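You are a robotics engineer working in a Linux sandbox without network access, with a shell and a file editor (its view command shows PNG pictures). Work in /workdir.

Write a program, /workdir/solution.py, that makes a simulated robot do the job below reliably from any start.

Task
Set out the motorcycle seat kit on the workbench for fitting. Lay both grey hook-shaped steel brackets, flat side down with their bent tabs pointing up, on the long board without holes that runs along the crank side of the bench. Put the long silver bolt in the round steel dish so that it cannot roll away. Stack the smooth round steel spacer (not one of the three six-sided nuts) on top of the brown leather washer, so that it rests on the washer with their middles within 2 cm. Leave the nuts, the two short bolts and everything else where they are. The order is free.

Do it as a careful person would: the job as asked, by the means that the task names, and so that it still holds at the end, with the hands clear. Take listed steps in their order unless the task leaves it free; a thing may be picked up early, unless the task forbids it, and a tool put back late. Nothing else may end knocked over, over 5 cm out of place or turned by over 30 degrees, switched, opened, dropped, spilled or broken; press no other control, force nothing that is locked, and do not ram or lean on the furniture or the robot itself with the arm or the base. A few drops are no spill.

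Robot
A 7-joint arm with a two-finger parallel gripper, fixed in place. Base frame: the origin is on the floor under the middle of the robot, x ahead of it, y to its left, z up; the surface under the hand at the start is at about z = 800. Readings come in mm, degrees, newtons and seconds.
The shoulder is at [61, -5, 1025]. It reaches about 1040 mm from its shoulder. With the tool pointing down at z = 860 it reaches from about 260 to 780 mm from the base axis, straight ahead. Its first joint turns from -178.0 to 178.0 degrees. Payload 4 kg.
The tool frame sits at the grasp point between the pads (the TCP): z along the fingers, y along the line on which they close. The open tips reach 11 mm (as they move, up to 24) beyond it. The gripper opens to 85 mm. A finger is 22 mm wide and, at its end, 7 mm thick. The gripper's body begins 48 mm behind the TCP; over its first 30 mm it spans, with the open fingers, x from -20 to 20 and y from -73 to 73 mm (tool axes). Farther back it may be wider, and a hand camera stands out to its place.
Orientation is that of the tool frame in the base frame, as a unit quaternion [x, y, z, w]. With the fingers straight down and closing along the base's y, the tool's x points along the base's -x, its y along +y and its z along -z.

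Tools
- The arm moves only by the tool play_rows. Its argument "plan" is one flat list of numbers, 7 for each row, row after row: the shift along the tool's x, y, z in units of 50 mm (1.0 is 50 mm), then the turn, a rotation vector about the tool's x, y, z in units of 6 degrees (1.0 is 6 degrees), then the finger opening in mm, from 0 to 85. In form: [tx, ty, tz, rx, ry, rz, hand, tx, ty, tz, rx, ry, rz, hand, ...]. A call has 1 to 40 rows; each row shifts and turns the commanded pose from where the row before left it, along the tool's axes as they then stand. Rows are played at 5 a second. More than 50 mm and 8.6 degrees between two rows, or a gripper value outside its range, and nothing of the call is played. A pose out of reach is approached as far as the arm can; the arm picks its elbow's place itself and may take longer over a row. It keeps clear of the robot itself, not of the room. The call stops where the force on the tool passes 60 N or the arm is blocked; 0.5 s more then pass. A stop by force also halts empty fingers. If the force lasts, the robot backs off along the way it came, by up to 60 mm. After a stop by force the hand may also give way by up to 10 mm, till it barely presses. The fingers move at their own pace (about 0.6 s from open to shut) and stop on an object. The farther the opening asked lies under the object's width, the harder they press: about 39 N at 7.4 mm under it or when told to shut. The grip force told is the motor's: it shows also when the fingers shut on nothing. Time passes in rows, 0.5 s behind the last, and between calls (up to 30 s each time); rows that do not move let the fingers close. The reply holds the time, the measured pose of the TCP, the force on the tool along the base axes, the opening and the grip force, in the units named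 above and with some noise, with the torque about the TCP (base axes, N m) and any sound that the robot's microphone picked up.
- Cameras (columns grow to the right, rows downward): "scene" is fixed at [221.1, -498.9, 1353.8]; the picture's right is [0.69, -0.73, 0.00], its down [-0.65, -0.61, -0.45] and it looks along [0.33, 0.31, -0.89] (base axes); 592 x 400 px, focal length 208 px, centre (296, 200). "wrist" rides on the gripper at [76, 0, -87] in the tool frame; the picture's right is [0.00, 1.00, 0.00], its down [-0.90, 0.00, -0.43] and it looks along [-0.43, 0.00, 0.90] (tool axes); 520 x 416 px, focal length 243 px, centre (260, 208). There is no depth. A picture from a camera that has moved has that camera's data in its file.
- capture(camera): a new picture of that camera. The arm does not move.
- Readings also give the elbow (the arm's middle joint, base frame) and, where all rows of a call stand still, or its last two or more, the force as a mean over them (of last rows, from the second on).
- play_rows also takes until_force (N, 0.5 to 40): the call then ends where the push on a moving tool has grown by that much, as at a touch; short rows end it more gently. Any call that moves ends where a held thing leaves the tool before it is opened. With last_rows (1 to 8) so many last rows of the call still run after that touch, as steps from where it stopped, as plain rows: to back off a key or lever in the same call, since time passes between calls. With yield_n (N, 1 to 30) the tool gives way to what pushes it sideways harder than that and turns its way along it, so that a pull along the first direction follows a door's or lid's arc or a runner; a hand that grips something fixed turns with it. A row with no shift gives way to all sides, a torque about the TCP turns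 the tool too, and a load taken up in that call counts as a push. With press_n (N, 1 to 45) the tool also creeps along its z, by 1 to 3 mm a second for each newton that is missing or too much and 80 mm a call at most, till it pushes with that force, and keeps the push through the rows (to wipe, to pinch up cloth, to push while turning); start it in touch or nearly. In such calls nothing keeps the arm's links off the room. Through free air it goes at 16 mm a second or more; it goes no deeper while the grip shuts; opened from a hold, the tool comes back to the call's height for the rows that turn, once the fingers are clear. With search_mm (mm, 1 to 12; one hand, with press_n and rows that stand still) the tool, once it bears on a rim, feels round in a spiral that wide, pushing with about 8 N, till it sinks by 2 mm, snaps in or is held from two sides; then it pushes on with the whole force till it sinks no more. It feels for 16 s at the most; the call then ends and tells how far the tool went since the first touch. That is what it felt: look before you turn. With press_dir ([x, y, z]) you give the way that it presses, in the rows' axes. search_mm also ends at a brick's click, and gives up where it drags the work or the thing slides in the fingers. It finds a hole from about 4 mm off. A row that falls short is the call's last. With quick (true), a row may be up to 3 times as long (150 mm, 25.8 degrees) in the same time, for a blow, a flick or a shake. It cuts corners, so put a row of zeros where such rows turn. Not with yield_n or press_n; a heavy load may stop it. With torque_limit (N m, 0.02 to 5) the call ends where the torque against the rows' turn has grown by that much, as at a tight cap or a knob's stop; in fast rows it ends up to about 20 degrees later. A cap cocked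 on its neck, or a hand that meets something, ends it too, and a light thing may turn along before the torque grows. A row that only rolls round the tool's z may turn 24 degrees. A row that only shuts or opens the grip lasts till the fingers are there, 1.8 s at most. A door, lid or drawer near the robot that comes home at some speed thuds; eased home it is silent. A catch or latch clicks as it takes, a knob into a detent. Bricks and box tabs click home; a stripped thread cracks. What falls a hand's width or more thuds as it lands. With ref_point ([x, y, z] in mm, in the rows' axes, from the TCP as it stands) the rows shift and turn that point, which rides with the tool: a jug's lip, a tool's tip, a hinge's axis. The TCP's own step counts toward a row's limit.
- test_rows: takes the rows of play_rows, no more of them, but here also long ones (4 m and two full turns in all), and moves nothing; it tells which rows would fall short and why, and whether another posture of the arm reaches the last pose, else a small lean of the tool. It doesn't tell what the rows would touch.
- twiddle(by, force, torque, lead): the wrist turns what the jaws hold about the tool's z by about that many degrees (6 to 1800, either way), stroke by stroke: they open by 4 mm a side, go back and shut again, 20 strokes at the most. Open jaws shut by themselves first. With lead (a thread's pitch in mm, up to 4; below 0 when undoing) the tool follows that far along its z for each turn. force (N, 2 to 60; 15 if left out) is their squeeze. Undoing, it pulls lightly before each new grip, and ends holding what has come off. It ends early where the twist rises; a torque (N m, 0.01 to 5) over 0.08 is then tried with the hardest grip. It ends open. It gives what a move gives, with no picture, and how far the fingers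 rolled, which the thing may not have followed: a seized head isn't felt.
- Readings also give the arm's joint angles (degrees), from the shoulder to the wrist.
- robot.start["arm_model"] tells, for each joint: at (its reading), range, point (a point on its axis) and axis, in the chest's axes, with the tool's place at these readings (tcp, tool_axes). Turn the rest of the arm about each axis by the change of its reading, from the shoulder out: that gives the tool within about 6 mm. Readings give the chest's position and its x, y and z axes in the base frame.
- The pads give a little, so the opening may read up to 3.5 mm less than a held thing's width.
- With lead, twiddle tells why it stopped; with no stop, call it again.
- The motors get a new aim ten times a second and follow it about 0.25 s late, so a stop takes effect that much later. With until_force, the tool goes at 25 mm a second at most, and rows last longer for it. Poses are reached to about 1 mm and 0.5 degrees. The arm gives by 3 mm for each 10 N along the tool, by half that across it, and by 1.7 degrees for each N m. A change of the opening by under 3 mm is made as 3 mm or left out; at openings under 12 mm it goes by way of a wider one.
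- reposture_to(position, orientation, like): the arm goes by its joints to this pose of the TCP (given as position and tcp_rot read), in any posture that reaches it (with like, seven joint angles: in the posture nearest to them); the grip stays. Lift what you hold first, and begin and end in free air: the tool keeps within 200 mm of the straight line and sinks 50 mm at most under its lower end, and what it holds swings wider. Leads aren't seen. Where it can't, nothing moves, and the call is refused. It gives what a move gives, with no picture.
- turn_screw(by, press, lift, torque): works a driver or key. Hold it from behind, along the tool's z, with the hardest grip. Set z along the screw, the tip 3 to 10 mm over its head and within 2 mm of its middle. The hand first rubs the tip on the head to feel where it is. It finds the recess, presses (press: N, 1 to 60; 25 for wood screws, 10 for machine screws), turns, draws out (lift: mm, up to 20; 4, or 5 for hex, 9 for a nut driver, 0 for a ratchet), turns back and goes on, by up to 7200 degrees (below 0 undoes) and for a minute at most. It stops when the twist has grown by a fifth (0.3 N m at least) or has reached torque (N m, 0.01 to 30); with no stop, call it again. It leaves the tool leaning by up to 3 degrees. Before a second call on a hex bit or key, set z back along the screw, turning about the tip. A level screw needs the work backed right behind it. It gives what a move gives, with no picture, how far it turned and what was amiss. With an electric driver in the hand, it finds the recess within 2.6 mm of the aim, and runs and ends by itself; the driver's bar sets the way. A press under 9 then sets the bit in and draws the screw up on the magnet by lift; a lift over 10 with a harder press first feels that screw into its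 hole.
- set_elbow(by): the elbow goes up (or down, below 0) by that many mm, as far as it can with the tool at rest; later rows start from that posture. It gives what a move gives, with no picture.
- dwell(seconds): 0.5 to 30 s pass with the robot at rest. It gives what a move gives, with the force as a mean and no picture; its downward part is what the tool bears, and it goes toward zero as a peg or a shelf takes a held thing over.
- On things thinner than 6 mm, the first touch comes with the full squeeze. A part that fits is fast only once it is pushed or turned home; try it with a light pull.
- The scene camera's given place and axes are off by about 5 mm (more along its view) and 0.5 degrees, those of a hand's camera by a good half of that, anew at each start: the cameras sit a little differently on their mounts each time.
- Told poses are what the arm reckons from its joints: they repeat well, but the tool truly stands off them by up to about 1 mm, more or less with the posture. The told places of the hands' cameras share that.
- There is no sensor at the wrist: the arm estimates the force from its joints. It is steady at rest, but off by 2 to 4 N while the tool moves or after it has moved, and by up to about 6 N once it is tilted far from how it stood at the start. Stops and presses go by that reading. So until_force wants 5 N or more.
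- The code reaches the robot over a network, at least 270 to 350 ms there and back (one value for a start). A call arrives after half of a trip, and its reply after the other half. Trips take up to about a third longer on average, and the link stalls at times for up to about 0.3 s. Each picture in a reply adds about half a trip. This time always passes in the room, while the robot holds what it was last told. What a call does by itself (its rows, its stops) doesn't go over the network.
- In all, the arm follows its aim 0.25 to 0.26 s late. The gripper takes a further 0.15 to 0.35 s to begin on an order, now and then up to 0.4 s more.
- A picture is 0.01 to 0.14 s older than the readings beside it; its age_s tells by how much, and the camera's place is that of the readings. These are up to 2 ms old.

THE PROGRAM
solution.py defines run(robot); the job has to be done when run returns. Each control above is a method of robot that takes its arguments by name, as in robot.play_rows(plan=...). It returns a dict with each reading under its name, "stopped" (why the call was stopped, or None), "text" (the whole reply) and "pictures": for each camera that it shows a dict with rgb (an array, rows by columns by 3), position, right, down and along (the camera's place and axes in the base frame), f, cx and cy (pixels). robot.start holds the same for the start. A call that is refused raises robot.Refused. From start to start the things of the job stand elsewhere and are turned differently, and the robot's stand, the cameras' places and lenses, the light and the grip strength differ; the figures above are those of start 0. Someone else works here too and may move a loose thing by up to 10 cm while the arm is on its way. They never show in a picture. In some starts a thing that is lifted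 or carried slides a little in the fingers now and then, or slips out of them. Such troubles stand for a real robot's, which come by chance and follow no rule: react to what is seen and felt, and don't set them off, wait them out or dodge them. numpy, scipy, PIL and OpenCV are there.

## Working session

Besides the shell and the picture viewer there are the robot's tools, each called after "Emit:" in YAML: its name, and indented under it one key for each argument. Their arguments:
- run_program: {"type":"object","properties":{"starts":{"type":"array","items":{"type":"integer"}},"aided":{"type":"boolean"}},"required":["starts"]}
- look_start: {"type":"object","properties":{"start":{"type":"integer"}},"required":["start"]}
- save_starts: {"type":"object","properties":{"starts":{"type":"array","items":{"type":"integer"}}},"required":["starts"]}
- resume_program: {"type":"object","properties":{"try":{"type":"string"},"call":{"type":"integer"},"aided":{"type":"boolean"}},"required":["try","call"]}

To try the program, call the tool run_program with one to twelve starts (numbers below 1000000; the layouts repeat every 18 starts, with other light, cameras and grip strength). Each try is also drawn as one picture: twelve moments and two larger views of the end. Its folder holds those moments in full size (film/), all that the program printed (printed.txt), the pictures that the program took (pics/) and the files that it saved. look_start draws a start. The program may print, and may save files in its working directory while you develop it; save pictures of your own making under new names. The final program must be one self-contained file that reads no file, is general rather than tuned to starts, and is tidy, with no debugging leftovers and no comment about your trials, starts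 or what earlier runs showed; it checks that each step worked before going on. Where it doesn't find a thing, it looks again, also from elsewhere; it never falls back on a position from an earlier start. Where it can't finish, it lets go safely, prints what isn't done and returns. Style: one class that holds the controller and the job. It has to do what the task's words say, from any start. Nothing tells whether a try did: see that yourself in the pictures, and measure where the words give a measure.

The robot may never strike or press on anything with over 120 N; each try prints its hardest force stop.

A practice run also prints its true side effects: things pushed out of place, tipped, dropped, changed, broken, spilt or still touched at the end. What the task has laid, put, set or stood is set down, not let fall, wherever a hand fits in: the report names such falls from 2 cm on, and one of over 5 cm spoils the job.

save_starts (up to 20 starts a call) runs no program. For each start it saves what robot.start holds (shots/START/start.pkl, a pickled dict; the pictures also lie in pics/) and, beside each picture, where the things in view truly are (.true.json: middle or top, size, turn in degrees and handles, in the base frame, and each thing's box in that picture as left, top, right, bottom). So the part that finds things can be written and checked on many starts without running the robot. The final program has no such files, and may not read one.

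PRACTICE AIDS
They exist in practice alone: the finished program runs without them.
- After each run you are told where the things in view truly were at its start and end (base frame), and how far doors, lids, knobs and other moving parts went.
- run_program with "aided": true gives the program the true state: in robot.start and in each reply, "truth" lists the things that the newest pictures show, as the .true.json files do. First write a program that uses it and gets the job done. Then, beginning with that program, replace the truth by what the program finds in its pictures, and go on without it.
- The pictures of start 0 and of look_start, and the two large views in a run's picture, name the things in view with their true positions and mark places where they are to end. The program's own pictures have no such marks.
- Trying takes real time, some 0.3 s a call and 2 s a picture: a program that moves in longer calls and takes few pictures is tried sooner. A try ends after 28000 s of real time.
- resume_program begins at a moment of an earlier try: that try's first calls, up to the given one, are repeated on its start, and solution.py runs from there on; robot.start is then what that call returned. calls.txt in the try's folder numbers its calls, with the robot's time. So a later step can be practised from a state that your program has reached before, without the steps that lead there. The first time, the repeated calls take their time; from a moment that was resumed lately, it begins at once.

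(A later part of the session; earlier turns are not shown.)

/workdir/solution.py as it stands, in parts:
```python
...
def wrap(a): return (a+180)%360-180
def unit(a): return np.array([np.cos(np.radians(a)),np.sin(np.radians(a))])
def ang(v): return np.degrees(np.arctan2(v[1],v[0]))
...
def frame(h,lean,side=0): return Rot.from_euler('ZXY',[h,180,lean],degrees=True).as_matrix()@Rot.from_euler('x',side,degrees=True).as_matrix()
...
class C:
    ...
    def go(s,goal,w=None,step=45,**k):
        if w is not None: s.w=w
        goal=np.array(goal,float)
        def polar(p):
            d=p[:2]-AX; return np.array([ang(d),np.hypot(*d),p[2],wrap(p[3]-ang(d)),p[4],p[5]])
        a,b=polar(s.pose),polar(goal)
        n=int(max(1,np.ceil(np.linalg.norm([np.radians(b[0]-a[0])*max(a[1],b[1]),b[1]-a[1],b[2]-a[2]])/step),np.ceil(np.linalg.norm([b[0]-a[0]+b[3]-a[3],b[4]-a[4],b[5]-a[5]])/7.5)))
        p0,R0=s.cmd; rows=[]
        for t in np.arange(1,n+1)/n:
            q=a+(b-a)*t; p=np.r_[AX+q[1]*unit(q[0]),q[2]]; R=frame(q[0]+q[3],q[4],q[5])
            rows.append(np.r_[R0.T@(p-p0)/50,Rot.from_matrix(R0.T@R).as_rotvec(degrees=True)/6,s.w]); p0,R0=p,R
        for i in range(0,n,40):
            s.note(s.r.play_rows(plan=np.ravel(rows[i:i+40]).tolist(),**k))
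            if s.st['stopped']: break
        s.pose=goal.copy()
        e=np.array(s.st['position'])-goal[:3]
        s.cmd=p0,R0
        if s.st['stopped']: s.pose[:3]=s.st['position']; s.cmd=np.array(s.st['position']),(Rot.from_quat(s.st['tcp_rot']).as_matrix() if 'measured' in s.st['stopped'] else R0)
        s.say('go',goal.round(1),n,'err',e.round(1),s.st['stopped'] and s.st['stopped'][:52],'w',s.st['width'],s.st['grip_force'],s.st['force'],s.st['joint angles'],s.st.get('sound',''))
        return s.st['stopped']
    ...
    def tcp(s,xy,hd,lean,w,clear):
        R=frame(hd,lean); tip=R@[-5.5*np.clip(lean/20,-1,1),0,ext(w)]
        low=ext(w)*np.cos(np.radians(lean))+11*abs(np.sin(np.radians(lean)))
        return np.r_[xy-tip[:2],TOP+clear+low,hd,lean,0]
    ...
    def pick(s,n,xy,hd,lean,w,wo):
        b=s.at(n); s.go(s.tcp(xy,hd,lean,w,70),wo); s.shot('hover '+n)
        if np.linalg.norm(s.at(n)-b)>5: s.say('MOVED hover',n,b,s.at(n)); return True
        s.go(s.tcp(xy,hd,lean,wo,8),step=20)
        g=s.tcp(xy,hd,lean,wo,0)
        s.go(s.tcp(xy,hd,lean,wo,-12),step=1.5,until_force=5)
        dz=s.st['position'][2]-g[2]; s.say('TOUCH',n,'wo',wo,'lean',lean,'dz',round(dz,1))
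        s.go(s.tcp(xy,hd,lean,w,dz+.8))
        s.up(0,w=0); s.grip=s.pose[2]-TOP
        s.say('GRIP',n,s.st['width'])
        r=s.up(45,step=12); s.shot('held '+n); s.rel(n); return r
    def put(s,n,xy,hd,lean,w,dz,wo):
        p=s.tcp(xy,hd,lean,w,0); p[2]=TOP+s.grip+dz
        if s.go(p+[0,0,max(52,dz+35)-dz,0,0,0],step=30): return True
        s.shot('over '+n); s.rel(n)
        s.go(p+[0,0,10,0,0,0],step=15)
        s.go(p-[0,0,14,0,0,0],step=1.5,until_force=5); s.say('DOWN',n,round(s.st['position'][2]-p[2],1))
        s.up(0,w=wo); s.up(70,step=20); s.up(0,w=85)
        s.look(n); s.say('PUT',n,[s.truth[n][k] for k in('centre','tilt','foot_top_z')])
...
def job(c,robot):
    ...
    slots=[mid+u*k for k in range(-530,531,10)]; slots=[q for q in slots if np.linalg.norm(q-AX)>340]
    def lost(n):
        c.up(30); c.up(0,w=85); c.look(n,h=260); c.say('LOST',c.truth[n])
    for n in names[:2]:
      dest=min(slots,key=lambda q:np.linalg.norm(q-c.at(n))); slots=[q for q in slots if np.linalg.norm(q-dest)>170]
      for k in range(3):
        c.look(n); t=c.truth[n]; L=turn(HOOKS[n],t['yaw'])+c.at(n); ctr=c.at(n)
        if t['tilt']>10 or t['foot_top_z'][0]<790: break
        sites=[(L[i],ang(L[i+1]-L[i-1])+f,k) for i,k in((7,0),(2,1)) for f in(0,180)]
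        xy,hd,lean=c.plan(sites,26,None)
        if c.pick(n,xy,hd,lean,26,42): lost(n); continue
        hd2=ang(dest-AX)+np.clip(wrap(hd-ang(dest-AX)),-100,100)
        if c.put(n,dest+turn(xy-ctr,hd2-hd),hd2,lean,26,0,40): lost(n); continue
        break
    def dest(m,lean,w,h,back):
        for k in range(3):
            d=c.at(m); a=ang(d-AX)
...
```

Emit:
run_program:
  starts: [1,3,6,7,12,13,16,17]
  aided: true

```text
start 1: the program ran to its end; ended at 173 s after 109 calls; force stops 0; side effects: none; picture: runs/006_start1/film.png
truly, at the start (base frame, mm): right seat bracket middle [422.0, -497.0, 816.0], turned 3.0 degrees; bench front strip top [897.0, -60.0, 800.0], turned 180.0 degrees; left seat bracket middle [637.0, -431.0, 816.0], turned 180.0 degrees; long bolt middle [637.0, -484.0, 806.0], turned -78.0 degrees; steel parts dish middle [400.0, -640.0, 821.0], turned 180.0 degrees; steel spacer middle [509.0, -539.0, 805.0], turned 75.0 degrees; leather washer middle [588.0, -541.0, 803.0], turned 143.0 degrees
truly, at the end (base frame, mm): right seat bracket middle [426.0, -64.0, 816.0], turned 4.0 degrees; bench front strip top [897.0, -60.0, 800.0], turned 180.0 degrees; left seat bracket middle [636.0, -59.0, 816.0], turned -169.0 degrees; long bolt middle [399.0, -641.0, 819.0], turned -152.0 degrees; steel parts dish middle [400.0, -640.0, 821.0], turned -180.0 degrees; steel spacer middle [589.0, -542.0, 811.0], turned 79.0 degrees; leather washer middle [589.0, -542.0, 803.0], turned 144.0 degrees; lock nut middle [639.0, -540.0, 805.0], turned -160.0 degrees; zip bag middle [639.0, -538.0, 801.0], its own corners [[695.0, -401.0, 801.0], [543.0, -426.0, 802.0], [583.0, -670.0, 802.0], [734.0, -646.0,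 802.0]], 100% lying open; lock nut middle [659.0, -539.0, 805.0], turned -142.0 degrees; short bolt middle [673.0, -574.0, 806.0], turned -150.0 degrees; lock nut middle [683.0, -535.0, 805.0], turned -172.0 degrees; short bolt middle [693.0, -571.0, 806.0], turned -150.0 degrees; bench dog middle [549.0, -761.0, 796.0], turned -179.0 degrees; bench dog middle [338.0, -759.0, 796.0], turned -177.0 degrees; vice jaw middle [633.0, -326.0, 789.0], slid to 0.0 (shut -2.0, open 65.0)
truly, parts that move: vice jaw slides from -2 (shut) to 65 (open) mm: 0 at the start, 0 to 0 on the way, 0 at the end; right vice crank turns from -144 (shut) to 4680 (open) degrees: 0 at the start, 0 to 0 on the way, 0 at the end; left vice crank turns from -144 (shut) to 4680 (open) degrees: 0 at the start, 0 to 0 on the way, 0 at the end

start 3: the program ran to its end; ended at 182 s after 109 calls; force stops 0; side effects: none; picture: runs/006_start3/film.png
truly, at the start (base frame, mm): right seat bracket middle [694.0, -163.0, 816.0], turned -137.0 degrees; bench front strip top [310.0, 347.0, 800.0], turned -90.0 degrees; left seat bracket middle [681.0, 87.0, 816.0], turned -90.0 degrees; long bolt middle [734.0, 87.0, 806.0], turned 12.0 degrees; steel parts dish middle [862.0, -114.0, 821.0], turned 4.0 degrees; steel spacer middle [774.0, -259.0, 805.0], turned 99.0 degrees; leather washer middle [860.0, 80.0, 803.0], turned 116.0 degrees; vice jaw middle [576.0, 83.0, 789.0], slid to 0.0 (shut -2.0, open 65.0)
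truly, at the end (base frame, mm): right seat bracket middle [309.0, 420.0, 816.0], turned -136.0 degrees; bench front strip top [310.0, 347.0, 800.0], turned -90.0 degrees; left seat bracket middle [308.0, 235.0, 816.0], turned -89.0 degrees; long bolt middle [863.0, -114.0, 819.0], turned 82.0 degrees; steel parts dish middle [862.0, -114.0, 821.0], turned 4.0 degrees; steel spacer middle [861.0, 81.0, 810.0], turned 125.0 degrees; leather washer middle [861.0, 80.0, 803.0], turned 116.0 degrees; lock nut middle [789.0, 88.0, 805.0], turned -70.0 degrees; zip bag middle [787.0, 88.0, 801.0], its own corners [[650.0, 143.0, 801.0], [675.0, -8.0, 801.0], [920.0, 32.0, 804.0], [895.0, 183.0, 802.0]], 100% lying open; short bolt middle [823.0, 121.0, 806.0], turned -59.0 degrees; short bolt middle [820.0, 142.0, 806.0], turned -60.0 degrees; bench dog middle [1011.0, -1.0, 796.0], turned -89.0 degrees; bench dog middle [1009.0, 177.0, 796.0], turned -92.0 degrees; bench dog middle [1009.0, -212.0, 796.0], turned -87.0 degrees; vice jaw middle [576.0, 83.0, 789.0], slid to 0.0 (shut -2.0, open 65.0)
truly, parts that move: vice jaw slides from -2 (shut) to 65 (open) mm: 0 at the start, 0 to 0 on the way, 0 at the end; left vice crank turns from -144 (shut) to 4680 (open) degrees: 0 at the start, 0 to 0 on the way, 0 at the end; right vice crank turns from -144 (shut) to 4680 (open) degrees: 0 at the start, 0 to 0 on the way, 0 at the end

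start 6: the program ran to its end; ended at 174 s after 109 calls; force stops 0; side effects: none; picture: runs/006_start6/film.png
truly, at the start (base frame, mm): right seat bracket middle [47.0, -348.0, 816.0], turned 137.0 degrees; bench front strip top [733.0, -464.0, 800.0], turned 135.0 degrees; left seat bracket middle [287.0, -543.0, 816.0], turned 135.0 degrees; long bolt middle [250.0, -580.0, 806.0], turned -123.0 degrees; steel parts dish middle [1.0, -503.0, 821.0], turned 133.0 degrees; steel spacer middle [105.0, -564.0, 805.0], turned 94.0 degrees; leather washer middle [170.0, -728.0, 803.0], turned 75.0 degrees; lock nut middle [211.0, -620.0, 805.0], turned 155.0 degrees; zip bag middle [213.0, -618.0, 800.0], its own corners [[349.0, -562.0, 800.0], [226.0, -471.0, 801.0], [80.0, -671.0, 801.0], [203.0, -762.0, 801.0]], 100% lying open; lock nut middle [226.0, -633.0, 805.0], turned 173.0 degrees; lock nut middle [246.0, -648.0, 805.0], turned 143.0 degrees; short bolt middle [211.0, -667.0, 806.0], turned 166.0 degrees; vice jaw middle [359.0, -466.0, 789.0], slid to 0.0 (shut -2.0, open 65.0); short bolt middle [228.0, -679.0, 806.0], turned 165.0 degrees; bench dog middle [-9.0, -715.0, 796.0], turned 136.0 degrees; bench dog middle [-156.0, -564.0, 796.0], turned 138.0 degrees
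truly, at the end (base frame, mm): right seat bracket middle [388.0, -116.0, 816.0], turned 138.0 degrees; bench front strip top [733.0, -464.0, 800.0], turned 135.0 degrees; left seat bracket middle [548.0, -278.0, 816.0], turned 136.0 degrees; long bolt middle [0.0, -503.0, 819.0], turned 173.0 degrees; steel parts dish middle [1.0, -503.0, 821.0], turned 133.0 degrees; steel spacer middle [170.0, -729.0, 810.0], turned 98.0 degrees; leather washer middle [170.0, -728.0, 803.0], turned 75.0 degrees; lock nut middle [211.0, -619.0, 805.0], turned 155.0 degrees; zip bag middle [213.0, -617.0, 801.0], its own corners [[349.0, -559.0, 801.0], [224.0, -470.0, 801.0], [80.0, -672.0, 801.0], [205.0, -761.0, 801.0]], 100% lying open; lock nut middle [226.0, -633.0, 805.0], turned 173.0 degrees; short bolt middle [211.0, -667.0, 806.0], turned 166.0 degrees; bench dog middle [-9.0, -715.0, 796.0], turned 136.0 degrees; lock nut middle [246.0, -648.0, 805.0], turned 143.0 degrees; short bolt middle [228.0, -679.0, 806.0], turned 165.0 degrees; bench dog middle [-156.0, -564.0, 796.0], turned 138.0 degrees; bench dog middle [119.0, -839.0, 796.0], turned 133.0 degrees
truly, parts that move: vice jaw slides from -2 (shut) to 65 (open) mm: 0 at the start, 0 to 0 on the way, 0 at the end; right vice crank turns from -144 (shut) to 4680 (open) degrees: 0 at the start, 0 to 0 on the way, 0 at the end; left vice crank turns from -144 (shut) to 4680 (open) degrees: 0 at the start, 0 to 0 on the way, 0 at the end

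start 7: the program ran to its end; ended at 198 s after 124 calls; force stops 0; side effects: none; picture: runs/006_start7/film.png
truly, at the start (base frame, mm): right seat bracket middle [425.0, -440.0, 816.0], turned 100.0 degrees; bench front strip top [896.0, -60.0, 800.0], turned 180.0 degrees; left seat bracket middle [637.0, -432.0, 816.0], turned 180.0 degrees; long bolt middle [636.0, -484.0, 806.0], turned -78.0 degrees; steel parts dish middle [400.0, -640.0, 821.0], turned 180.0 degrees; steel spacer middle [358.0, -542.0, 805.0], turned -50.0 degrees; leather washer middle [669.0, -503.0, 803.0], turned 180.0 degrees; bench dog middle [338.0, -759.0, 796.0], turned -177.0 degrees
truly, at the end (base frame, mm): right seat bracket middle [426.0, -59.0, 816.0], turned 98.0 degrees; bench front strip top [896.0, -60.0, 800.0], turned 180.0 degrees; left seat bracket middle [633.0, -58.0, 816.0], turned -166.0 degrees; long bolt middle [400.0, -640.0, 819.0], turned -152.0 degrees; steel parts dish middle [400.0, -640.0, 821.0], turned 180.0 degrees; steel spacer middle [670.0, -503.0, 810.0], turned -29.0 degrees; leather washer middle [669.0, -503.0, 803.0], turned 180.0 degrees; lock nut middle [638.0, -539.0, 805.0], turned -160.0 degrees; zip bag middle [638.0, -537.0, 801.0], its own corners [[695.0, -401.0, 801.0], [544.0, -424.0, 801.0], [581.0, -669.0, 801.0], [732.0, -646.0, 801.0]], 100% lying open; lock nut middle [658.0, -538.0, 805.0], turned -142.0 degrees; short bolt middle [671.0, -573.0, 806.0], turned -149.0 degrees; lock nut middle [683.0, -535.0, 805.0], turned -172.0 degrees; short bolt middle [692.0, -571.0, 806.0], turned -150.0 degrees; bench dog middle [549.0, -762.0, 796.0], turned -179.0 degrees; vice jaw middle [633.0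, -326.0, 789.0], slid to 0.0 (shut -2.0, open 65.0); bench dog middle [338.0, -759.0, 796.0], turned -177.0 degrees
truly, parts that move: vice jaw slides from -2 (shut) to 65 (open) mm: -0 at the start, -0 to -0 on the way, 0 at the end; right vice crank turns from -144 (shut) to 4680 (open) degrees: -0 at the start, -0 to -0 on the way, 0 at the end; left vice crank turns from -144 (shut) to 4680 (open) degrees: -0 at the start, -0 to -0 on the way, -0 at the end

start 12: the program ran to its end; ended at 179 s after 109 calls; force stops 0; side effects: none; picture: runs/006_start12/film.png
truly, at the start (base frame, mm): right seat bracket middle [697.0, -204.0, 816.0], turned -138.0 degrees; bench front strip top [310.0, 346.0, 800.0], turned -90.0 degrees; left seat bracket middle [681.0, 87.0, 816.0], turned -90.0 degrees; long bolt middle [734.0, 86.0, 806.0], turned 12.0 degrees; steel parts dish middle [896.0, -122.0, 821.0], turned 97.0 degrees; steel spacer middle [737.0, -80.0, 805.0], turned 135.0 degrees; thirteen millimetre socket middle [600.0, 525.0, 814.0], turned -90.0 degrees; left vice crank middle [253.0, 399.0, 739.0], turned to 0.0 degrees (shut -144.0, open 4680.0); marker cap middle [505.0, 615.0, 810.0], turned 5.0 degrees; vice jaw middle [576.0, 83.0, 789.0], slid to 0.0 (shut -2.0, open 65.0); marker pen middle [500.0, 666.0, 809.0], turned 5.0 degrees
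truly, at the end (base frame, mm): left seat bracket middle [310.0, 235.0, 816.0], turned -95.0 degrees; long bolt middle [894.0, -122.0, 819.0], turned 82.0 degrees; steel parts dish middle [896.0, -122.0, 821.0], turned 97.0 degrees; steel spacer middle [775.0, 7.0, 810.0], turned 143.0 degrees; leather washer middle [774.0, 9.0, 803.0], turned 115.0 degrees; lock nut middle [789.0, 88.0, 805.0], turned -70.0 degrees; zip bag middle [787.0, 86.0, 800.0], its own corners [[650.0, 140.0, 801.0], [676.0, -11.0, 801.0], [920.0, 30.0, 801.0], [895.0, 181.0, 801.0]], 100% lying open; lock nut middle [788.0, 108.0, 805.0], turned -52.0 degrees; short bolt middle [823.0, 121.0, 806.0], turned -58.0 degrees; lock nut middle [785.0, 132.0, 805.0], turned -82.0 degrees; short bolt middle [820.0, 141.0, 806.0], turned -57.0 degrees; bench dog middle [1011.0, -1.0, 796.0], turned -89.0 degrees; vice jaw middle [576.0, 83.0, 789.0], slid to 0.0 (shut -2.0, open 65.0); bench dog middle [1009.0, -212.0, 796.0], turned -87.0 degrees; bench dog middle [1009.0, 177.0, 796.0], turned -92.0 degrees
truly, parts that move: left vice crank turns from -144 (shut) to 4680 (open) degrees: 0 at the start, 0 to 0 on the way, 0 at the end; vice jaw slides from -2 (shut) to 65 (open) mm: 0 at the start, 0 to 0 on the way, 0 at the end; right vice crank turns from -144 (shut) to 4680 (open) degrees: 0 at the start, 0 to 0 on the way, 0 at the end

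start 13: the program crashed; ended at 103 s after 55 calls; force stops 0; side effects: none; picture: runs/006_start13/film.png
truly, at the start (base frame, mm): right seat bracket middle [733.0, -131.0, 816.0], turned -74.0 degrees; bench front strip top [310.0, 346.0, 800.0], turned -90.0 degrees; left seat bracket middle [681.0, 87.0, 816.0], turned -90.0 degrees; long bolt middle [734.0, 86.0, 806.0], turned 12.0 degrees; steel parts dish middle [890.0, -150.0, 821.0], turned -90.0 degrees; steel spacer middle [832.0, -44.0, 805.0], turned 112.0 degrees; leather washer middle [844.0, 46.0, 803.0], turned -66.0 degrees; vice jaw middle [576.0, 83.0, 789.0], slid to 0.0 (shut -2.0, open 65.0); zip bag middle [786.0, 88.0, 800.0], its own corners [[650.0, 144.0, 800.0], [674.0, -7.0, 801.0], [918.0, 31.0, 801.0], [895.0, 182.0, 801.0]], 100% lying open; lock nut middle [789.0, 88.0, 805.0], turned -70.0 degrees; lock nut middle [788.0, 108.0, 805.0], turned -52.0 degrees; lock nut middle [785.0, 132.0, 805.0], turned -82.0 degrees; short bolt middle [822.0, 121.0, 806.0], turned -59.0 degrees; short bolt middle [819.0, 141.0, 806.0], turned -60.0 degrees
truly, at the end (base frame, mm): right seat bracket middle [645.0, 155.0, 816.0], turned -41.0 degrees; bench front strip top [310.0, 346.0, 800.0], turned -90.0 degrees; left seat bracket middle [309.0, 235.0, 816.0], turned -89.0 degrees; long bolt middle [734.0, 87.0, 806.0], turned 12.0 degrees; steel parts dish middle [890.0, -150.0, 821.0], turned -90.0 degrees; vice jaw middle [576.0, 83.0, 789.0], slid to 0.0 (shut -2.0, open 65.0); lock nut middle [785.0, 132.0, 805.0], turned -82.0 degrees; zip bag middle [786.0, 88.0, 800.0], its own corners [[650.0, 144.0, 801.0], [674.0, -7.0, 801.0], [919.0, 31.0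, 801.0], [895.0, 182.0, 801.0]], 100% lying open; short bolt middle [819.0, 141.0, 806.0], turned -60.0 degrees; short bolt middle [823.0, 121.0, 806.0], turned -59.0 degrees; bench dog middle [1011.0, -1.0, 796.0], turned -89.0 degrees; left vice crank middle [253.0, 399.0, 739.0], turned to 0.0 degrees (shut -144.0, open 4680.0)
truly, parts that move: vice jaw slides from -2 (shut) to 65 (open) mm: 0 at the start, 0 to 0 on the way, 0 at the end; left vice crank turns from -144 (shut) to 4680 (open) degrees: 0 at the start, 0 to 0 on the way, 0 at the end
Traceback (most recent call last):
  File "solution.py", line 100, in run
    try: job(c,robot)
         ~~~^^^^^^^^^
  File "solution.py", line 128, in job
    if c.put(n,dest+turn(xy-ctr,hd2-hd),hd2,lean,26,0,40): lost(n); continue
                                                           ~~~~^^^
  File "solution.py", line 118, in lost
    c.up(30); c.up(0,w=85); c.look(n,h=260); c.say('LOST',c.truth[n])
    ~~~~^^^^
  File "solution.py", line 78, in up
    def up(s,dz,**k): return s.go(s.pose+[0,0,dz,0,0,0],**k)
                             ~~~~^^^^^^^^^^^^^^^^^^^^^^^^^^^
  File "solution.py", line 36, in go
    s.note(s.r.play_rows(plan=np.ravel(rows[i:i+40]).tolist(),**k))
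           ~~~~~~~~~~~~~^^^^^^^^^^^^^^^^^^^^^^^^^^^^^^^^^^^^^^^^^^
Refused: row 1 steps farther than a row can; nothing moved

start 16: the program ran to its end; ended at 203 s after 121 calls; force stops 0; side effects: bracket on the floor; bracket was dropped, not set down; picture: runs/006_start16/film.png
truly, at the start (base frame, mm): right seat bracket middle [494.0, -466.0, 816.0], turned -84.0 degrees; bench front strip top [847.0, 90.0, 800.0], turned 180.0 degrees; left seat bracket middle [587.0, -282.0, 816.0], turned 180.0 degrees; long bolt middle [587.0, -334.0, 806.0], turned -78.0 degrees; steel parts dish middle [272.0, -416.0, 821.0], turned 95.0 degrees; steel spacer middle [352.0, -306.0, 805.0], turned -47.0 degrees; leather washer middle [622.0, -497.0, 803.0], turned 49.0 degrees; vice jaw middle [583.0, -176.0, 789.0], slid to 0.0 (shut -2.0, open 65.0); zip bag middle [588.0, -387.0, 800.0], its own corners [[644.0, -250.0, 800.0], [493.0, -274.0, 801.0], [531.0, -519.0, 800.0], [682.0, -495.0, 801.0]], 100% lying open; lock nut middle [588.0, -389.0, 805.0], turned -160.0 degrees; lock nut middle [608.0, -388.0, 805.0], turned -142.0 degrees; lock nut middle [632.0, -385.0, 805.0], turned -172.0 degrees; right vice crank middle [268.0, 147.0, 739.0], turned to 0.0 degrees (shut -144.0, open 4680.0); short bolt middle [641.0, -419.0, 806.0], turned -150.0 degrees
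truly, at the end (base frame, mm): left seat bracket middle [587.0, 92.0, 816.0], turned 178.0 degrees; long bolt middle [272.0, -416.0, 819.0], turned -153.0 degrees; steel parts dish middle [272.0, -416.0, 821.0], turned 95.0 degrees; steel spacer middle [623.0, -497.0, 810.0], turned -42.0 degrees; leather washer middle [622.0, -498.0, 803.0], turned 49.0 degrees; lock nut middle [588.0, -389.0, 805.0], turned -160.0 degrees; zip bag middle [588.0, -387.0, 800.0], its own corners [[645.0, -251.0, 801.0], [493.0, -274.0, 801.0], [531.0, -519.0, 801.0], [682.0, -496.0, 801.0]], 100% lying open; lock nut middle [608.0, -388.0, 805.0], turned -142.0 degrees; short bolt middle [621.0, -423.0, 806.0], turned -149.0 degrees; bench dog middle [499.0, -612.0, 796.0], turned -179.0 degrees; lock nut middle [632.0, -385.0, 805.0], turned -173.0 degrees; short bolt middle [642.0, -420.0, 806.0], turned -150.0 degrees; bench dog middle [288.0, -609.0, 796.0], turned -177.0 degrees; vice jaw middle [583.0, -176.0, 789.0], slid to -0.0 (shut -2.0, open 65.0); bench dog middle [677.0, -609.0, 796.0], turned 178.0 degrees
truly, parts that move: vice jaw slides from -2 (shut) to 65 (open) mm: 0 at the start, 0 to 0 on the way, -0 at the end; right vice crank turns from -144 (shut) to 4680 (open) degrees: 0 at the start, 0 to 0 on the way, -0 at the end; left vice crank turns from -144 (shut) to 4680 (open) degrees: -0 at the start, -0 to -0 on the way, -0 at the end

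start 17: the program ran to its end; ended at 198 s after 124 calls; force stops 0; side effects: none; picture: runs/006_start17/film.png
truly, at the start (base frame, mm): right seat bracket middle [489.0, -402.0, 816.0], turned -5.0 degrees; bench front strip top [897.0, 40.0, 800.0], turned 180.0 degrees; left seat bracket middle [637.0, -332.0, 816.0], turned 180.0 degrees; long bolt middle [636.0, -384.0, 806.0], turned -78.0 degrees; steel parts dish middle [400.0, -540.0, 821.0], turned 180.0 degrees; steel spacer middle [386.0, -401.0, 805.0], turned -110.0 degrees; leather washer middle [613.0, -557.0, 803.0], turned 12.0 degrees; bench dog middle [338.0, -659.0, 796.0], turned -177.0 degrees
truly, at the end (base frame, mm): right seat bracket middle [456.0, 38.0, 816.0], turned -9.0 degrees; bench front strip top [897.0, 40.0, 800.0], turned 180.0 degrees; left seat bracket middle [636.0, 42.0, 816.0], turned 178.0 degrees; long bolt middle [400.0, -540.0, 819.0], turned -148.0 degrees; steel parts dish middle [400.0, -540.0, 821.0], turned 180.0 degrees; steel spacer middle [613.0, -557.0, 810.0], turned -104.0 degrees; leather washer middle [613.0, -558.0, 803.0], turned 12.0 degrees; bench dog middle [549.0, -662.0, 796.0], turned -179.0 degrees; lock nut middle [639.0, -437.0, 805.0], turned -161.0 degrees; zip bag middle [639.0, -434.0, 801.0], its own corners [[700.0, -300.0, 801.0], [548.0, -319.0, 801.0], [579.0, -565.0, 802.0], [730.0, -546.0, 801.0]], 100% lying open; lock nut middle [659.0, -436.0, 805.0], turned -143.0 degrees; short bolt middle [671.0, -472.0, 806.0], turned -149.0 degrees; bench dog middle [338.0, -659.0, 796.0], turned -177.0 degrees; short bolt middle [691.0, -469.0, 806.0], turned -150.0 degrees; lock nut middle [684.0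, -434.0, 805.0], turned -173.0 degrees; bench dog middle [727.0, -659.0, 796.0], turned 178.0 degrees
truly, parts that move: vice jaw slides from -2 (shut) to 65 (open) mm: 0 at the start, 0 to 0 on the way, 0 at the end; right vice crank turns from -144 (shut) to 4680 (open) degrees: 0 at the start, 0 to 0 on the way, 0 at the end
```

```bash
cd /workdir; cat > tmp/lg.sh <<'E'
for r in "$@"; do echo "== $r"; grep -E "^(REL|MOVED|LOST|GRIP)|left the" $r/log.txt | sed -e 's/ seat bracket//; s/stopped in//; s/, .size.*yaw/ yaw/' | cut -c1-125; done
E
sh tmp/lg.sh runs/006_start{7,13,16,17}; grep -h TOUCH runs/006*/log.txt | awk '{print $2,$(NF-2),$NF}' | sort | tr '\n' ';'; grep -h DOWN runs/006*/log.txt | awk '{print $2,$NF}' | sort | tr '\n' ';'
```

```text
== runs/006_start7
GRIP left 27.4
REL left [-6. 25.] -10.0 -60 0 [845.0, 877.0] 27.4 True
REL left [-5. 26.] -9.0 -60 0 [853.0, 885.0] 27.4 True
GRIP right 26.2
REL right [  5. -27.] -9.0 -152 0 [845.0, 877.0] 26.2 True
go [ 455.1  -64.   876.8 -106.6    0.     0. ] 15 err [-0.6 -0.3  0.8]  row 15: the held thing left the tool; the w 0.0 26.6 
LOST {'name': 'right', 'centre': [420.0, -82.0, 816.0] yaw': 97.0, 'tilt': 0, 'foot_top_z': [800.0, 832.0]}
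GRIP right 29.3
REL right [ -0. -42.] -9.0 89 0 [845.0, 877.0] 29.3 True
REL right [ -0. -42.] -9.0 89 0 [852.0, 884.0] 29.3 True
GRIP long bolt 7.6
REL long bolt [ 3. -0.] -22.0 -90 92 [843.0, 859.0] 7.6 True
REL long bolt [3. 1.] -22.0 -90 92 [849.0, 865.0] 7.6 True
GRIP steel spacer 17.1
REL steel spacer [3. 1.] -22.0 11 0 [845.0, 856.0] 17.1 True
REL steel spacer [3. 1.] -20.0 12 0 [853.0, 864.0] 17.1 True
== runs/006_start13
GRIP left 27.2
REL left [-5. 26.] -9.0 -60 0 [845.0, 877.0] 27.2 True
REL left [-5. 26.] -9.0 -60 0 [852.0, 884.0] 27.2 True
GRIP right 26.4
REL right [-5. 27.] -8.0 28 0 [845.0, 877.0] 26.4 True
go [294.3 391.1 875.9 -41.    0.    0. ] 28 err [ 317.2 -223.9   -4.2]  row 12: the held thing left the tool; the w 0.0 24.2 
== runs/006_start16
GRIP left 26.8
REL left [ -8. -28.] -8.0 -125 0 [845.0, 877.0] 26.8 True
REL left [ -8. -28.] -8.0 -125 0 [852.0, 884.0] 26.8 True
GRIP right 26.4
go [ 465.2 -460.   868.6  249.4    0.     0. ] 4 err [0.3 0.4 0.4]  row 4: the held thing left the tool; the  w 0.0 16.0 [0.5
REL right [-5. 29.] -53.0 28 0 [800.0, 832.0] 0.0 True
LOST {'name': 'right', 'centre': [494.0, -465.0, 816.0] yaw': -83.0, 'tilt': 0, 'foot_top_z': [800.0, 832.0]}
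GRIP right 26.8
REL right [-5. 27.] -7.0 28 0 [845.0, 877.0] 26.8 True
go [378.4  83.2 875.6 -85.5   0.    0. ] 25 err [  93.8 -114.3   -2.1]  row 18: the held thing left the tool; the w 0.0 15.9 
LOST {'name': 'right', 'centre': [721.0, 420.0, 16.0] yaw': 176.0, 'tilt': 0, 'foot_top_z': [0.0, 32.0]}
GRIP long bolt 7.6
REL long bolt [-0. -0.] -20.0 -90 92 [842.0, 858.0] 7.6 True
REL long bolt [-0.  0.] -20.0 -90 91 [851.0, 866.0] 7.6 True
GRIP steel spacer 17.7
REL steel spacer [1. 0.] -21.0 -1 0 [845.0, 856.0] 17.7 True
REL steel spacer [ 1. -1.] -20.0 -1 0 [851.0, 862.0] 17.7 True
== runs/006_start17
GRIP left 26.7
REL left [ -8. -28.] -8.0 -125 0 [845.0, 877.0] 26.7 True
REL left [ -9. -28.] -9.0 -125 0 [851.0, 883.0] 26.7 True
GRIP right 26.4
REL right [-4. 27.] -9.0 28 0 [845.0, 877.0] 26.4 True
go [445.6  12.9 876.6 -31.6   0.    0. ] 19 err [-0.2  0.   0.3]  row 19: the held thing left the tool; the w 0.0 15.6 [0.3, 
LOST {'name': 'right', 'centre': [457.0, 51.0, 816.0] yaw': -11.0, 'tilt': 0, 'foot_top_z': [800.0, 832.0]}
GRIP right 26.4
REL right [-5. 27.] -9.0 29 0 [844.0, 876.0] 26.4 True
REL right [-5. 27.] -9.0 29 0 [851.0, 883.0] 26.4 True
GRIP long bolt 7.6
REL long bolt [-1. -1.] -20.0 -90 92 [843.0, 859.0] 7.6 True
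REL long bolt [-0. -0.] -20.0 -90 92 [850.0, 866.0] 7.6 True
GRIP steel spacer 17.2
REL steel spacer [ 3. -0.] -22.0 -59 0 [845.0, 856.0] 17.2 True
REL steel spacer [ 2. -1.] -23.0 -59 2 [850.0, 862.0] 17.2 True
left 0 0.4;left 0 0.6;left 0 0.9;left 0 1.0;left 0 1.1;left 0 1.1;left 0 1.1;left 0 1.3;long 0 0.2;long 0 0.9;long 0 1.3;long 18 1.0;long 18 1.1;long 21 1.0;long 27 0.8;right 0 -0.1;right 0 -0.2;right 0 -0.6;right 0 -0.9;right 0 -0.9;right 0 0.0;right 0 0.1;right 0 0.1;right 0 0.2;right 0 0.2;right 0 0.3;steel 12 -0.6;steel 12 0.3;steel 18 -0.1;steel 18 0.4;steel 21 0.0;steel 6 -0.2;steel 9 -0.2;left -0.5;left -0.6;left -0.7;left -0.8;left -0.8;left -1.1;left -1.2;left 7.8;long 0.3;long 0.4;long 0.4;long 0.5;long 0.7;long 0.9;long 2.3;right -0.0;right -0.1;right -0.3;right -0.5;right -0.5;right 0.4;steel -0.3;steel -0.4;steel -0.5;steel -0.5;steel -0.7;steel -0.9;steel 1.4;
```

```bash
cd /workdir; python3 - <<'E'
import re,glob,numpy as np
E=[]
for f in glob.glob('runs/006*/log.txt'):
    for l in open(f):
        m=re.search(r'err \[(.*?)\] None',l)
        if m: E.append([float(x) for x in m.group(1).split()])
E=np.array(E); print(len(E),E.mean(0),E.std(0),np.percentile(abs(E),99,axis=0))
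s=open('solution.py').read()
s=s.replace("        if s.st['stopped']: s.pose[:3]=s.st['position']; s.cmd=np.array(s.st['position']),(Rot.from_quat(s.st['tcp_rot']).as_matrix() if 'measured' in s.st['stopped'] else R0)\n",
"""        if s.st['stopped']:
            if 'measured' in s.st['stopped']:
                h,l,d=Rot.from_quat(s.st['tcp_rot']).as_euler('ZYX',degrees=True); s.pose=np.r_[s.st['position'],h,-l,wrap(d-180)]
            else: s.pose[2]=s.st['position'][2]
            s.cmd=s.pose[:3].copy(),frame(*s.pose[3:])
""")
s=s.replace("sites=[(L[i],ang(L[i+1]-L[i-1])+f,k) for i,k in((7,0),(2,1)) for f in(0,180)]",
"a=ang(L[9]-L[8]); sites=[(L[9]+unit(a)*2,a+f,0) for f in(0,180)]")
s=s.replace("s.go(s.tcp(xy,hd,lean,w,dz+.8))","s.go(s.tcp(xy,hd,lean,w,dz+1.))")
s=s.replace("        s.go(p-[0,0,14,0,0,0],step=1.5,until_force=5);","        s.go(p-[0,0,14,0,0,0],step=1.5,until_force=6);")
open('solution.py','w').write(s)
E
```

```text
508 [-0.13051181  0.03011811 -0.24350394] [0.58062054 0.59381523 0.52793716] [1.6 1.8 1.6]
```

Emit:
run_program:
  starts: [16,13,17,8,10,11]
  aided: true

```text
start 16: the program ran to its end; ended at 212 s after 124 calls; force stops 0; side effects: none; picture: runs/007_start16/film.png
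truly, at the start (base frame, mm): right seat bracket middle [494.0, -466.0, 816.0], turned -84.0 degrees; bench front strip top [847.0, 90.0, 800.0], turned 180.0 degrees; left seat bracket middle [587.0, -282.0, 816.0], turned 180.0 degrees; long bolt middle [587.0, -334.0, 806.0], turned -78.0 degrees; steel parts dish middle [272.0, -416.0, 821.0], turned 95.0 degrees; steel spacer middle [352.0, -306.0, 805.0], turned -47.0 degrees; leather washer middle [622.0, -497.0, 803.0], turned 49.0 degrees; vice jaw middle [583.0, -176.0, 789.0], slid to 0.0 (shut -2.0, open 65.0); zip bag middle [588.0, -387.0, 800.0], its own corners [[644.0, -250.0, 800.0], [493.0, -274.0, 801.0], [531.0, -519.0, 800.0], [682.0, -495.0, 801.0]], 100% lying open; lock nut middle [588.0, -389.0, 805.0], turned -160.0 degrees; lock nut middle [608.0, -388.0, 805.0], turned -142.0 degrees; lock nut middle [632.0, -385.0, 805.0], turned -172.0 degrees; right vice crank middle [268.0, 147.0, 739.0], turned to 0.0 degrees (shut -144.0, open 4680.0); short bolt middle [641.0, -419.0, 806.0], turned -150.0 degrees
truly, at the end (base frame, mm): right seat bracket middle [405.0, 90.0, 816.0], turned -47.0 degrees; left seat bracket middle [586.0, 90.0, 816.0], turned -157.0 degrees; long bolt middle [273.0, -415.0, 819.0], turned -153.0 degrees; steel parts dish middle [272.0, -416.0, 821.0], turned 95.0 degrees; steel spacer middle [623.0, -497.0, 810.0], turned -43.0 degrees; leather washer middle [622.0, -498.0, 803.0], turned 48.0 degrees; lock nut middle [588.0, -389.0, 805.0], turned -160.0 degrees; zip bag middle [588.0, -386.0, 800.0], its own corners [[645.0, -250.0, 801.0], [493.0, -273.0, 801.0], [530.0, -518.0, 801.0], [682.0, -495.0, 801.0]], 100% lying open; lock nut middle [608.0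, -388.0, 805.0], turned -142.0 degrees; short bolt middle [621.0, -423.0, 806.0], turned -149.0 degrees; bench dog middle [499.0, -612.0, 796.0], turned -179.0 degrees; lock nut middle [632.0, -385.0, 805.0], turned -172.0 degrees; short bolt middle [641.0, -420.0, 806.0], turned -150.0 degrees; bench dog middle [288.0, -609.0, 796.0], turned -177.0 degrees; vice jaw middle [583.0, -176.0, 789.0], slid to 0.0 (shut -2.0, open 65.0); bench dog middle [677.0, -609.0, 796.0], turned 178.0 degrees
truly, parts that move: vice jaw slides from -2 (shut) to 65 (open) mm: 0 at the start, 0 to 0 on the way, 0 at the end; right vice crank turns from -144 (shut) to 4680 (open) degrees: 0 at the start, 0 to 0 on the way, 0 at the end

start 13: the program ran to its end; ended at 209 s after 124 calls; force stops 0; side effects: none; picture: runs/007_start13/film.png
truly, at the start (base frame, mm): right seat bracket middle [733.0, -131.0, 816.0], turned -74.0 degrees; bench front strip top [310.0, 346.0, 800.0], turned -90.0 degrees; left seat bracket middle [681.0, 87.0, 816.0], turned -90.0 degrees; long bolt middle [734.0, 86.0, 806.0], turned 12.0 degrees; steel parts dish middle [890.0, -150.0, 821.0], turned -90.0 degrees; steel spacer middle [832.0, -44.0, 805.0], turned 112.0 degrees; leather washer middle [844.0, 46.0, 803.0], turned -66.0 degrees; vice jaw middle [576.0, 83.0, 789.0], slid to 0.0 (shut -2.0, open 65.0); zip bag middle [786.0, 88.0, 800.0], its own corners [[650.0, 144.0, 800.0], [674.0, -7.0, 801.0], [918.0, 31.0, 801.0], [895.0, 182.0, 801.0]], 100% lying open; lock nut middle [789.0, 88.0, 805.0], turned -70.0 degrees; lock nut middle [788.0, 108.0, 805.0], turned -52.0 degrees; lock nut middle [785.0, 132.0, 805.0], turned -82.0 degrees; short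 bolt middle [822.0, 121.0, 806.0], turned -59.0 degrees; short bolt middle [819.0, 141.0, 806.0], turned -60.0 degrees
truly, at the end (base frame, mm): right seat bracket middle [309.0, 418.0, 816.0], turned -72.0 degrees; bench front strip top [310.0, 346.0, 800.0], turned -90.0 degrees; left seat bracket middle [310.0, 235.0, 816.0], turned -93.0 degrees; long bolt middle [890.0, -151.0, 819.0], turned 80.0 degrees; steel parts dish middle [890.0, -150.0, 821.0], turned -90.0 degrees; steel spacer middle [844.0, 45.0, 810.0], turned 119.0 degrees; leather washer middle [844.0, 46.0, 803.0], turned -63.0 degrees; zip bag middle [788.0, 87.0, 801.0], its own corners [[650.0, 138.0, 801.0], [679.0, -12.0, 801.0], [922.0, 35.0, 802.0], [893.0, 185.0, 801.0]], 100% lying open; short bolt middle [823.0, 122.0, 806.0], turned -58.0 degrees; bench dog middle [1011.0, -1.0, 796.0], turned -89.0 degrees; lock nut middle [785.0, 132.0, 805.0], turned -81.0 degrees; short bolt middle [820.0, 141.0, 806.0], turned -58.0 degrees; bench dog middle [1009.0, -212.0, 796.0], turned -87.0 degrees; bench dog middle [1009.0, 177.0, 796.0], turned -92.0 degrees; vice jaw middle [576.0, 83.0, 789.0], slid to 0.0 (shut -2.0, open 65.0)
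truly, parts that move: vice jaw slides from -2 (shut) to 65 (open) mm: 0 at the start, 0 to 0 on the way, 0 at the end; left vice crank turns from -144 (shut) to 4680 (open) degrees: 0 at the start, 0 to 0 on the way, 0 at the end; right vice crank turns from -144 (shut) to 4680 (open) degrees: 0 at the start, 0 to 0 on the way, 0 at the end

start 17: the program ran to its end; ended at 183 s after 109 calls; force stops 0; side effects: none; picture: runs/007_start17/film.png
truly, at the start (base frame, mm): right seat bracket middle [489.0, -402.0, 816.0], turned -5.0 degrees; bench front strip top [897.0, 40.0, 800.0], turned 180.0 degrees; left seat bracket middle [637.0, -332.0, 816.0], turned 180.0 degrees; long bolt middle [636.0, -384.0, 806.0], turned -78.0 degrees; steel parts dish middle [400.0, -540.0, 821.0], turned 180.0 degrees; steel spacer middle [386.0, -401.0, 805.0], turned -110.0 degrees; leather washer middle [613.0, -557.0, 803.0], turned 12.0 degrees; bench dog middle [338.0, -659.0, 796.0], turned -177.0 degrees
truly, at the end (base frame, mm): right seat bracket middle [456.0, 38.0, 816.0], turned -4.0 degrees; bench front strip top [897.0, 40.0, 800.0], turned 180.0 degrees; left seat bracket middle [636.0, 40.0, 816.0], turned -164.0 degrees; long bolt middle [400.0, -541.0, 819.0], turned -148.0 degrees; steel parts dish middle [400.0, -540.0, 821.0], turned 180.0 degrees; steel spacer middle [611.0, -558.0, 810.0], turned -104.0 degrees; leather washer middle [613.0, -557.0, 803.0], turned 12.0 degrees; bench dog middle [549.0, -662.0, 796.0], turned -179.0 degrees; lock nut middle [638.0, -439.0, 805.0], turned -160.0 degrees; zip bag middle [638.0, -437.0, 800.0], its own corners [[695.0, -301.0, 801.0], [543.0, -324.0, 801.0],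 [581.0, -569.0, 801.0], [732.0, -546.0, 801.0]], 100% lying open; lock nut middle [658.0, -438.0, 805.0], turned -142.0 degrees; short bolt middle [671.0, -473.0, 806.0], turned -149.0 degrees; bench dog middle [338.0, -659.0, 796.0], turned -177.0 degrees; lock nut middle [683.0, -435.0, 805.0], turned -172.0 degrees; short bolt middle [692.0, -470.0, 806.0], turned -150.0 degrees; bench dog middle [727.0, -659.0, 796.0], turned 178.0 degrees
truly, parts that move: vice jaw slides from -2 (shut) to 65 (open) mm: 0 at the start, 0 to 0 on the way, 0 at the end; right vice crank turns from -144 (shut) to 4680 (open) degrees: 0 at the start, 0 to 0 on the way, 0 at the end

start 8: the program ran to its end; ended at 191 s after 109 calls; force stops 0; side effects: none; picture: runs/007_start8/film.png
truly, at the start (base frame, mm): right seat bracket middle [739.0, -171.0, 816.0], turned 170.0 degrees; bench front strip top [310.0, 346.0, 800.0], turned -90.0 degrees; left seat bracket middle [681.0, 87.0, 816.0], turned -90.0 degrees; long bolt middle [734.0, 86.0, 806.0], turned 12.0 degrees; steel parts dish middle [890.0, -150.0, 821.0], turned -90.0 degrees; steel spacer middle [673.0, -254.0, 805.0], turned -175.0 degrees; leather washer middle [841.0, 67.0, 803.0], turned 118.0 degrees; vice jaw middle [576.0, 83.0, 789.0], slid to 0.0 (shut -2.0, open 65.0); left vice crank middle [253.0, 399.0, 739.0], turned to 0.0 degrees (shut -144.0, open 4680.0)
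truly, at the end (base frame, mm): left seat bracket middle [310.0, 235.0, 816.0], turned -91.0 degrees; long bolt middle [889.0, -152.0, 819.0], turned 80.0 degrees; steel parts dish middle [890.0, -150.0, 821.0], turned -90.0 degrees; steel spacer middle [839.0, 66.0, 810.0], turned -143.0 degrees; leather washer middle [841.0, 67.0, 803.0], turned 121.0 degrees; zip bag middle [788.0, 87.0, 801.0], its own corners [[650.0, 140.0, 801.0], [677.0, -10.0, 801.0], [921.0, 34.0, 802.0], [894.0, 184.0, 802.0]], 100% lying open; short bolt middle [823.0, 122.0, 806.0], turned -59.0 degrees; short bolt middle [820.0, 142.0, 806.0], turned -58.0 degrees; bench dog middle [1011.0, -1.0, 796.0], turned -89.0 degrees; bench dog middle [1009.0, -212.0, 796.0], turned -87.0 degrees; bench dog middle [1009.0, 177.0, 796.0], turned -92.0 degrees; vice jaw middle [576.0, 83.0, 789.0], slid to 0.0 (shut -2.0, open 65.0)
truly, parts that move: vice jaw slides from -2 (shut) to 65 (open) mm: 0 at the start, 0 to 0 on the way, 0 at the end; left vice crank turns from -144 (shut) to 4680 (open) degrees: 0 at the start, 0 to 0 on the way, 0 at the end; right vice crank turns from -144 (shut) to 4680 (open) degrees: 0 at the start, 0 to 0 on the way, 0 at the end

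start 10: the program ran to its end; ended at 192 s after 109 calls; force stops 0; side effects: none; picture: runs/007_start10/film.png
truly, at the start (base frame, mm): right seat bracket middle [719.0, -10.0, 816.0], turned -90.0 degrees; bench front strip top [310.0, 396.0, 800.0], turned -90.0 degrees; left seat bracket middle [681.0, 137.0, 816.0], turned -90.0 degrees; long bolt middle [734.0, 136.0, 806.0], turned 12.0 degrees; steel parts dish middle [890.0, -100.0, 821.0], turned -90.0 degrees; steel spacer middle [776.0, -93.0, 805.0], turned -138.0 degrees; vice jaw middle [576.0, 133.0, 789.0], slid to 0.0 (shut -2.0, open 65.0); left vice crank middle [253.0, 449.0, 739.0], turned to 0.0 degrees (shut -144.0, open 4680.0); thirteen millimetre socket middle [600.0, 575.0, 814.0], turned -90.0 degrees
truly, at the end (base frame, mm): left seat bracket middle [309.0, 234.0, 816.0], turned -91.0 degrees; long bolt middle [888.0, -102.0, 819.0], turned 83.0 degrees; steel parts dish middle [890.0, -100.0, 821.0], turned -90.0 degrees; steel spacer middle [873.0, 112.0, 810.0], turned -116.0 degrees; leather washer middle [872.0, 114.0, 803.0], turned 30.0 degrees; lock nut middle [790.0, 136.0, 805.0], turned -70.0 degrees; zip bag middle [789.0, 136.0, 801.0], its own corners [[653.0, 193.0, 801.0], [676.0, 42.0, 801.0], [921.0, 79.0, 802.0], [898.0, 230.0, 802.0]], 100% lying open; lock nut middle [789.0, 156.0, 805.0], turned -52.0 degrees; short bolt middle [825.0, 170.0, 806.0], turned -59.0 degrees; lock nut middle [786.0, 181.0, 805.0], turned -82.0 degrees; short bolt middle [822.0, 189.0, 806.0], turned -59.0 degrees; bench dog middle [1012.0, 49.0, 796.0], turned -89.0 degrees; bench dog middle [1009.0, -162.0, 796.0], turned -87.0 degrees; vice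 jaw middle [576.0, 133.0, 789.0], slid to 0.0 (shut -2.0, open 65.0); bench dog middle [1009.0, 227.0, 796.0], turned -92.0 degrees
truly, parts that move: vice jaw slides from -2 (shut) to 65 (open) mm: 0 at the start, 0 to 0 on the way, 0 at the end; left vice crank turns from -144 (shut) to 4680 (open) degrees: 0 at the start, 0 to 0 on the way, 0 at the end; right vice crank turns from -144 (shut) to 4680 (open) degrees: 0 at the start, 0 to 0 on the way, 0 at the end

start 11: the program ran to its end; ended at 182 s after 109 calls; force stops 0; side effects: none; picture: runs/007_start11/film.png
truly, at the start (base frame, mm): right seat bracket middle [677.0, -2.0, 816.0], turned 87.0 degrees; bench front strip top [310.0, 397.0, 800.0], turned -90.0 degrees; left seat bracket middle [681.0, 137.0, 816.0], turned -90.0 degrees; long bolt middle [734.0, 137.0, 806.0], turned 12.0 degrees; steel parts dish middle [844.0, -100.0, 821.0], turned 77.0 degrees; leather washer middle [753.0, 169.0, 803.0], turned -90.0 degrees; left vice crank middle [253.0, 449.0, 739.0], turned to 0.0 degrees (shut -144.0, open 4680.0); vice jaw middle [576.0, 133.0, 789.0], slid to 0.0 (shut -2.0, open 65.0); marker cap middle [505.0, 665.0, 810.0], turned 5.0 degrees
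truly, at the end (base frame, mm): right seat bracket middle [312.0, 416.0, 816.0], turned 89.0 degrees; left seat bracket middle [311.0, 236.0, 816.0], turned -92.0 degrees; long bolt middle [846.0, -100.0, 819.0], turned 83.0 degrees; steel parts dish middle [844.0, -100.0, 821.0], turned 77.0 degrees; steel spacer middle [752.0, 169.0, 811.0], turned -142.0 degrees; leather washer middle [753.0, 170.0, 803.0], turned -89.0 degrees; lock nut middle [790.0, 137.0, 805.0], turned -70.0 degrees; zip bag middle [788.0, 137.0, 801.0], its own corners [[650.0, 191.0, 801.0], [677.0, 40.0, 801.0], [921.0, 83.0, 801.0], [894.0, 234.0, 801.0]], 100% lying open; lock nut middle [789.0, 157.0, 805.0], turned -55.0 degrees; lock nut middle [785.0, 181.0, 805.0], turned -81.0 degrees; short bolt middle [823.0, 171.0, 806.0], turned -59.0 degrees; short bolt middle [820.0, 191.0, 806.0], turned -59.0 degrees; vice jaw middle [576.0, 133.0, 789.0], slid to 0.0 (shut -2.0, open 65.0); bench dog middle [1011.0, 49.0, 796.0], turned -89.0 degrees; bench dog middle [1009.0, 227.0, 796.0], turned -92.0 degrees; bench dog middle [1009.0, -162.0, 796.0], turned -87.0 degrees
truly, parts that move: left vice crank turns from -144 (shut) to 4680 (open) degrees: 0 at the start, 0 to 0 on the way, 0 at the end; vice jaw slides from -2 (shut) to 65 (open) mm: 0 at the start, 0 to 0 on the way, 0 at the end; right vice crank turns from -144 (shut) to 4680 (open) degrees: 0 at the start, 0 to 0 on the way, 0 at the end
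```

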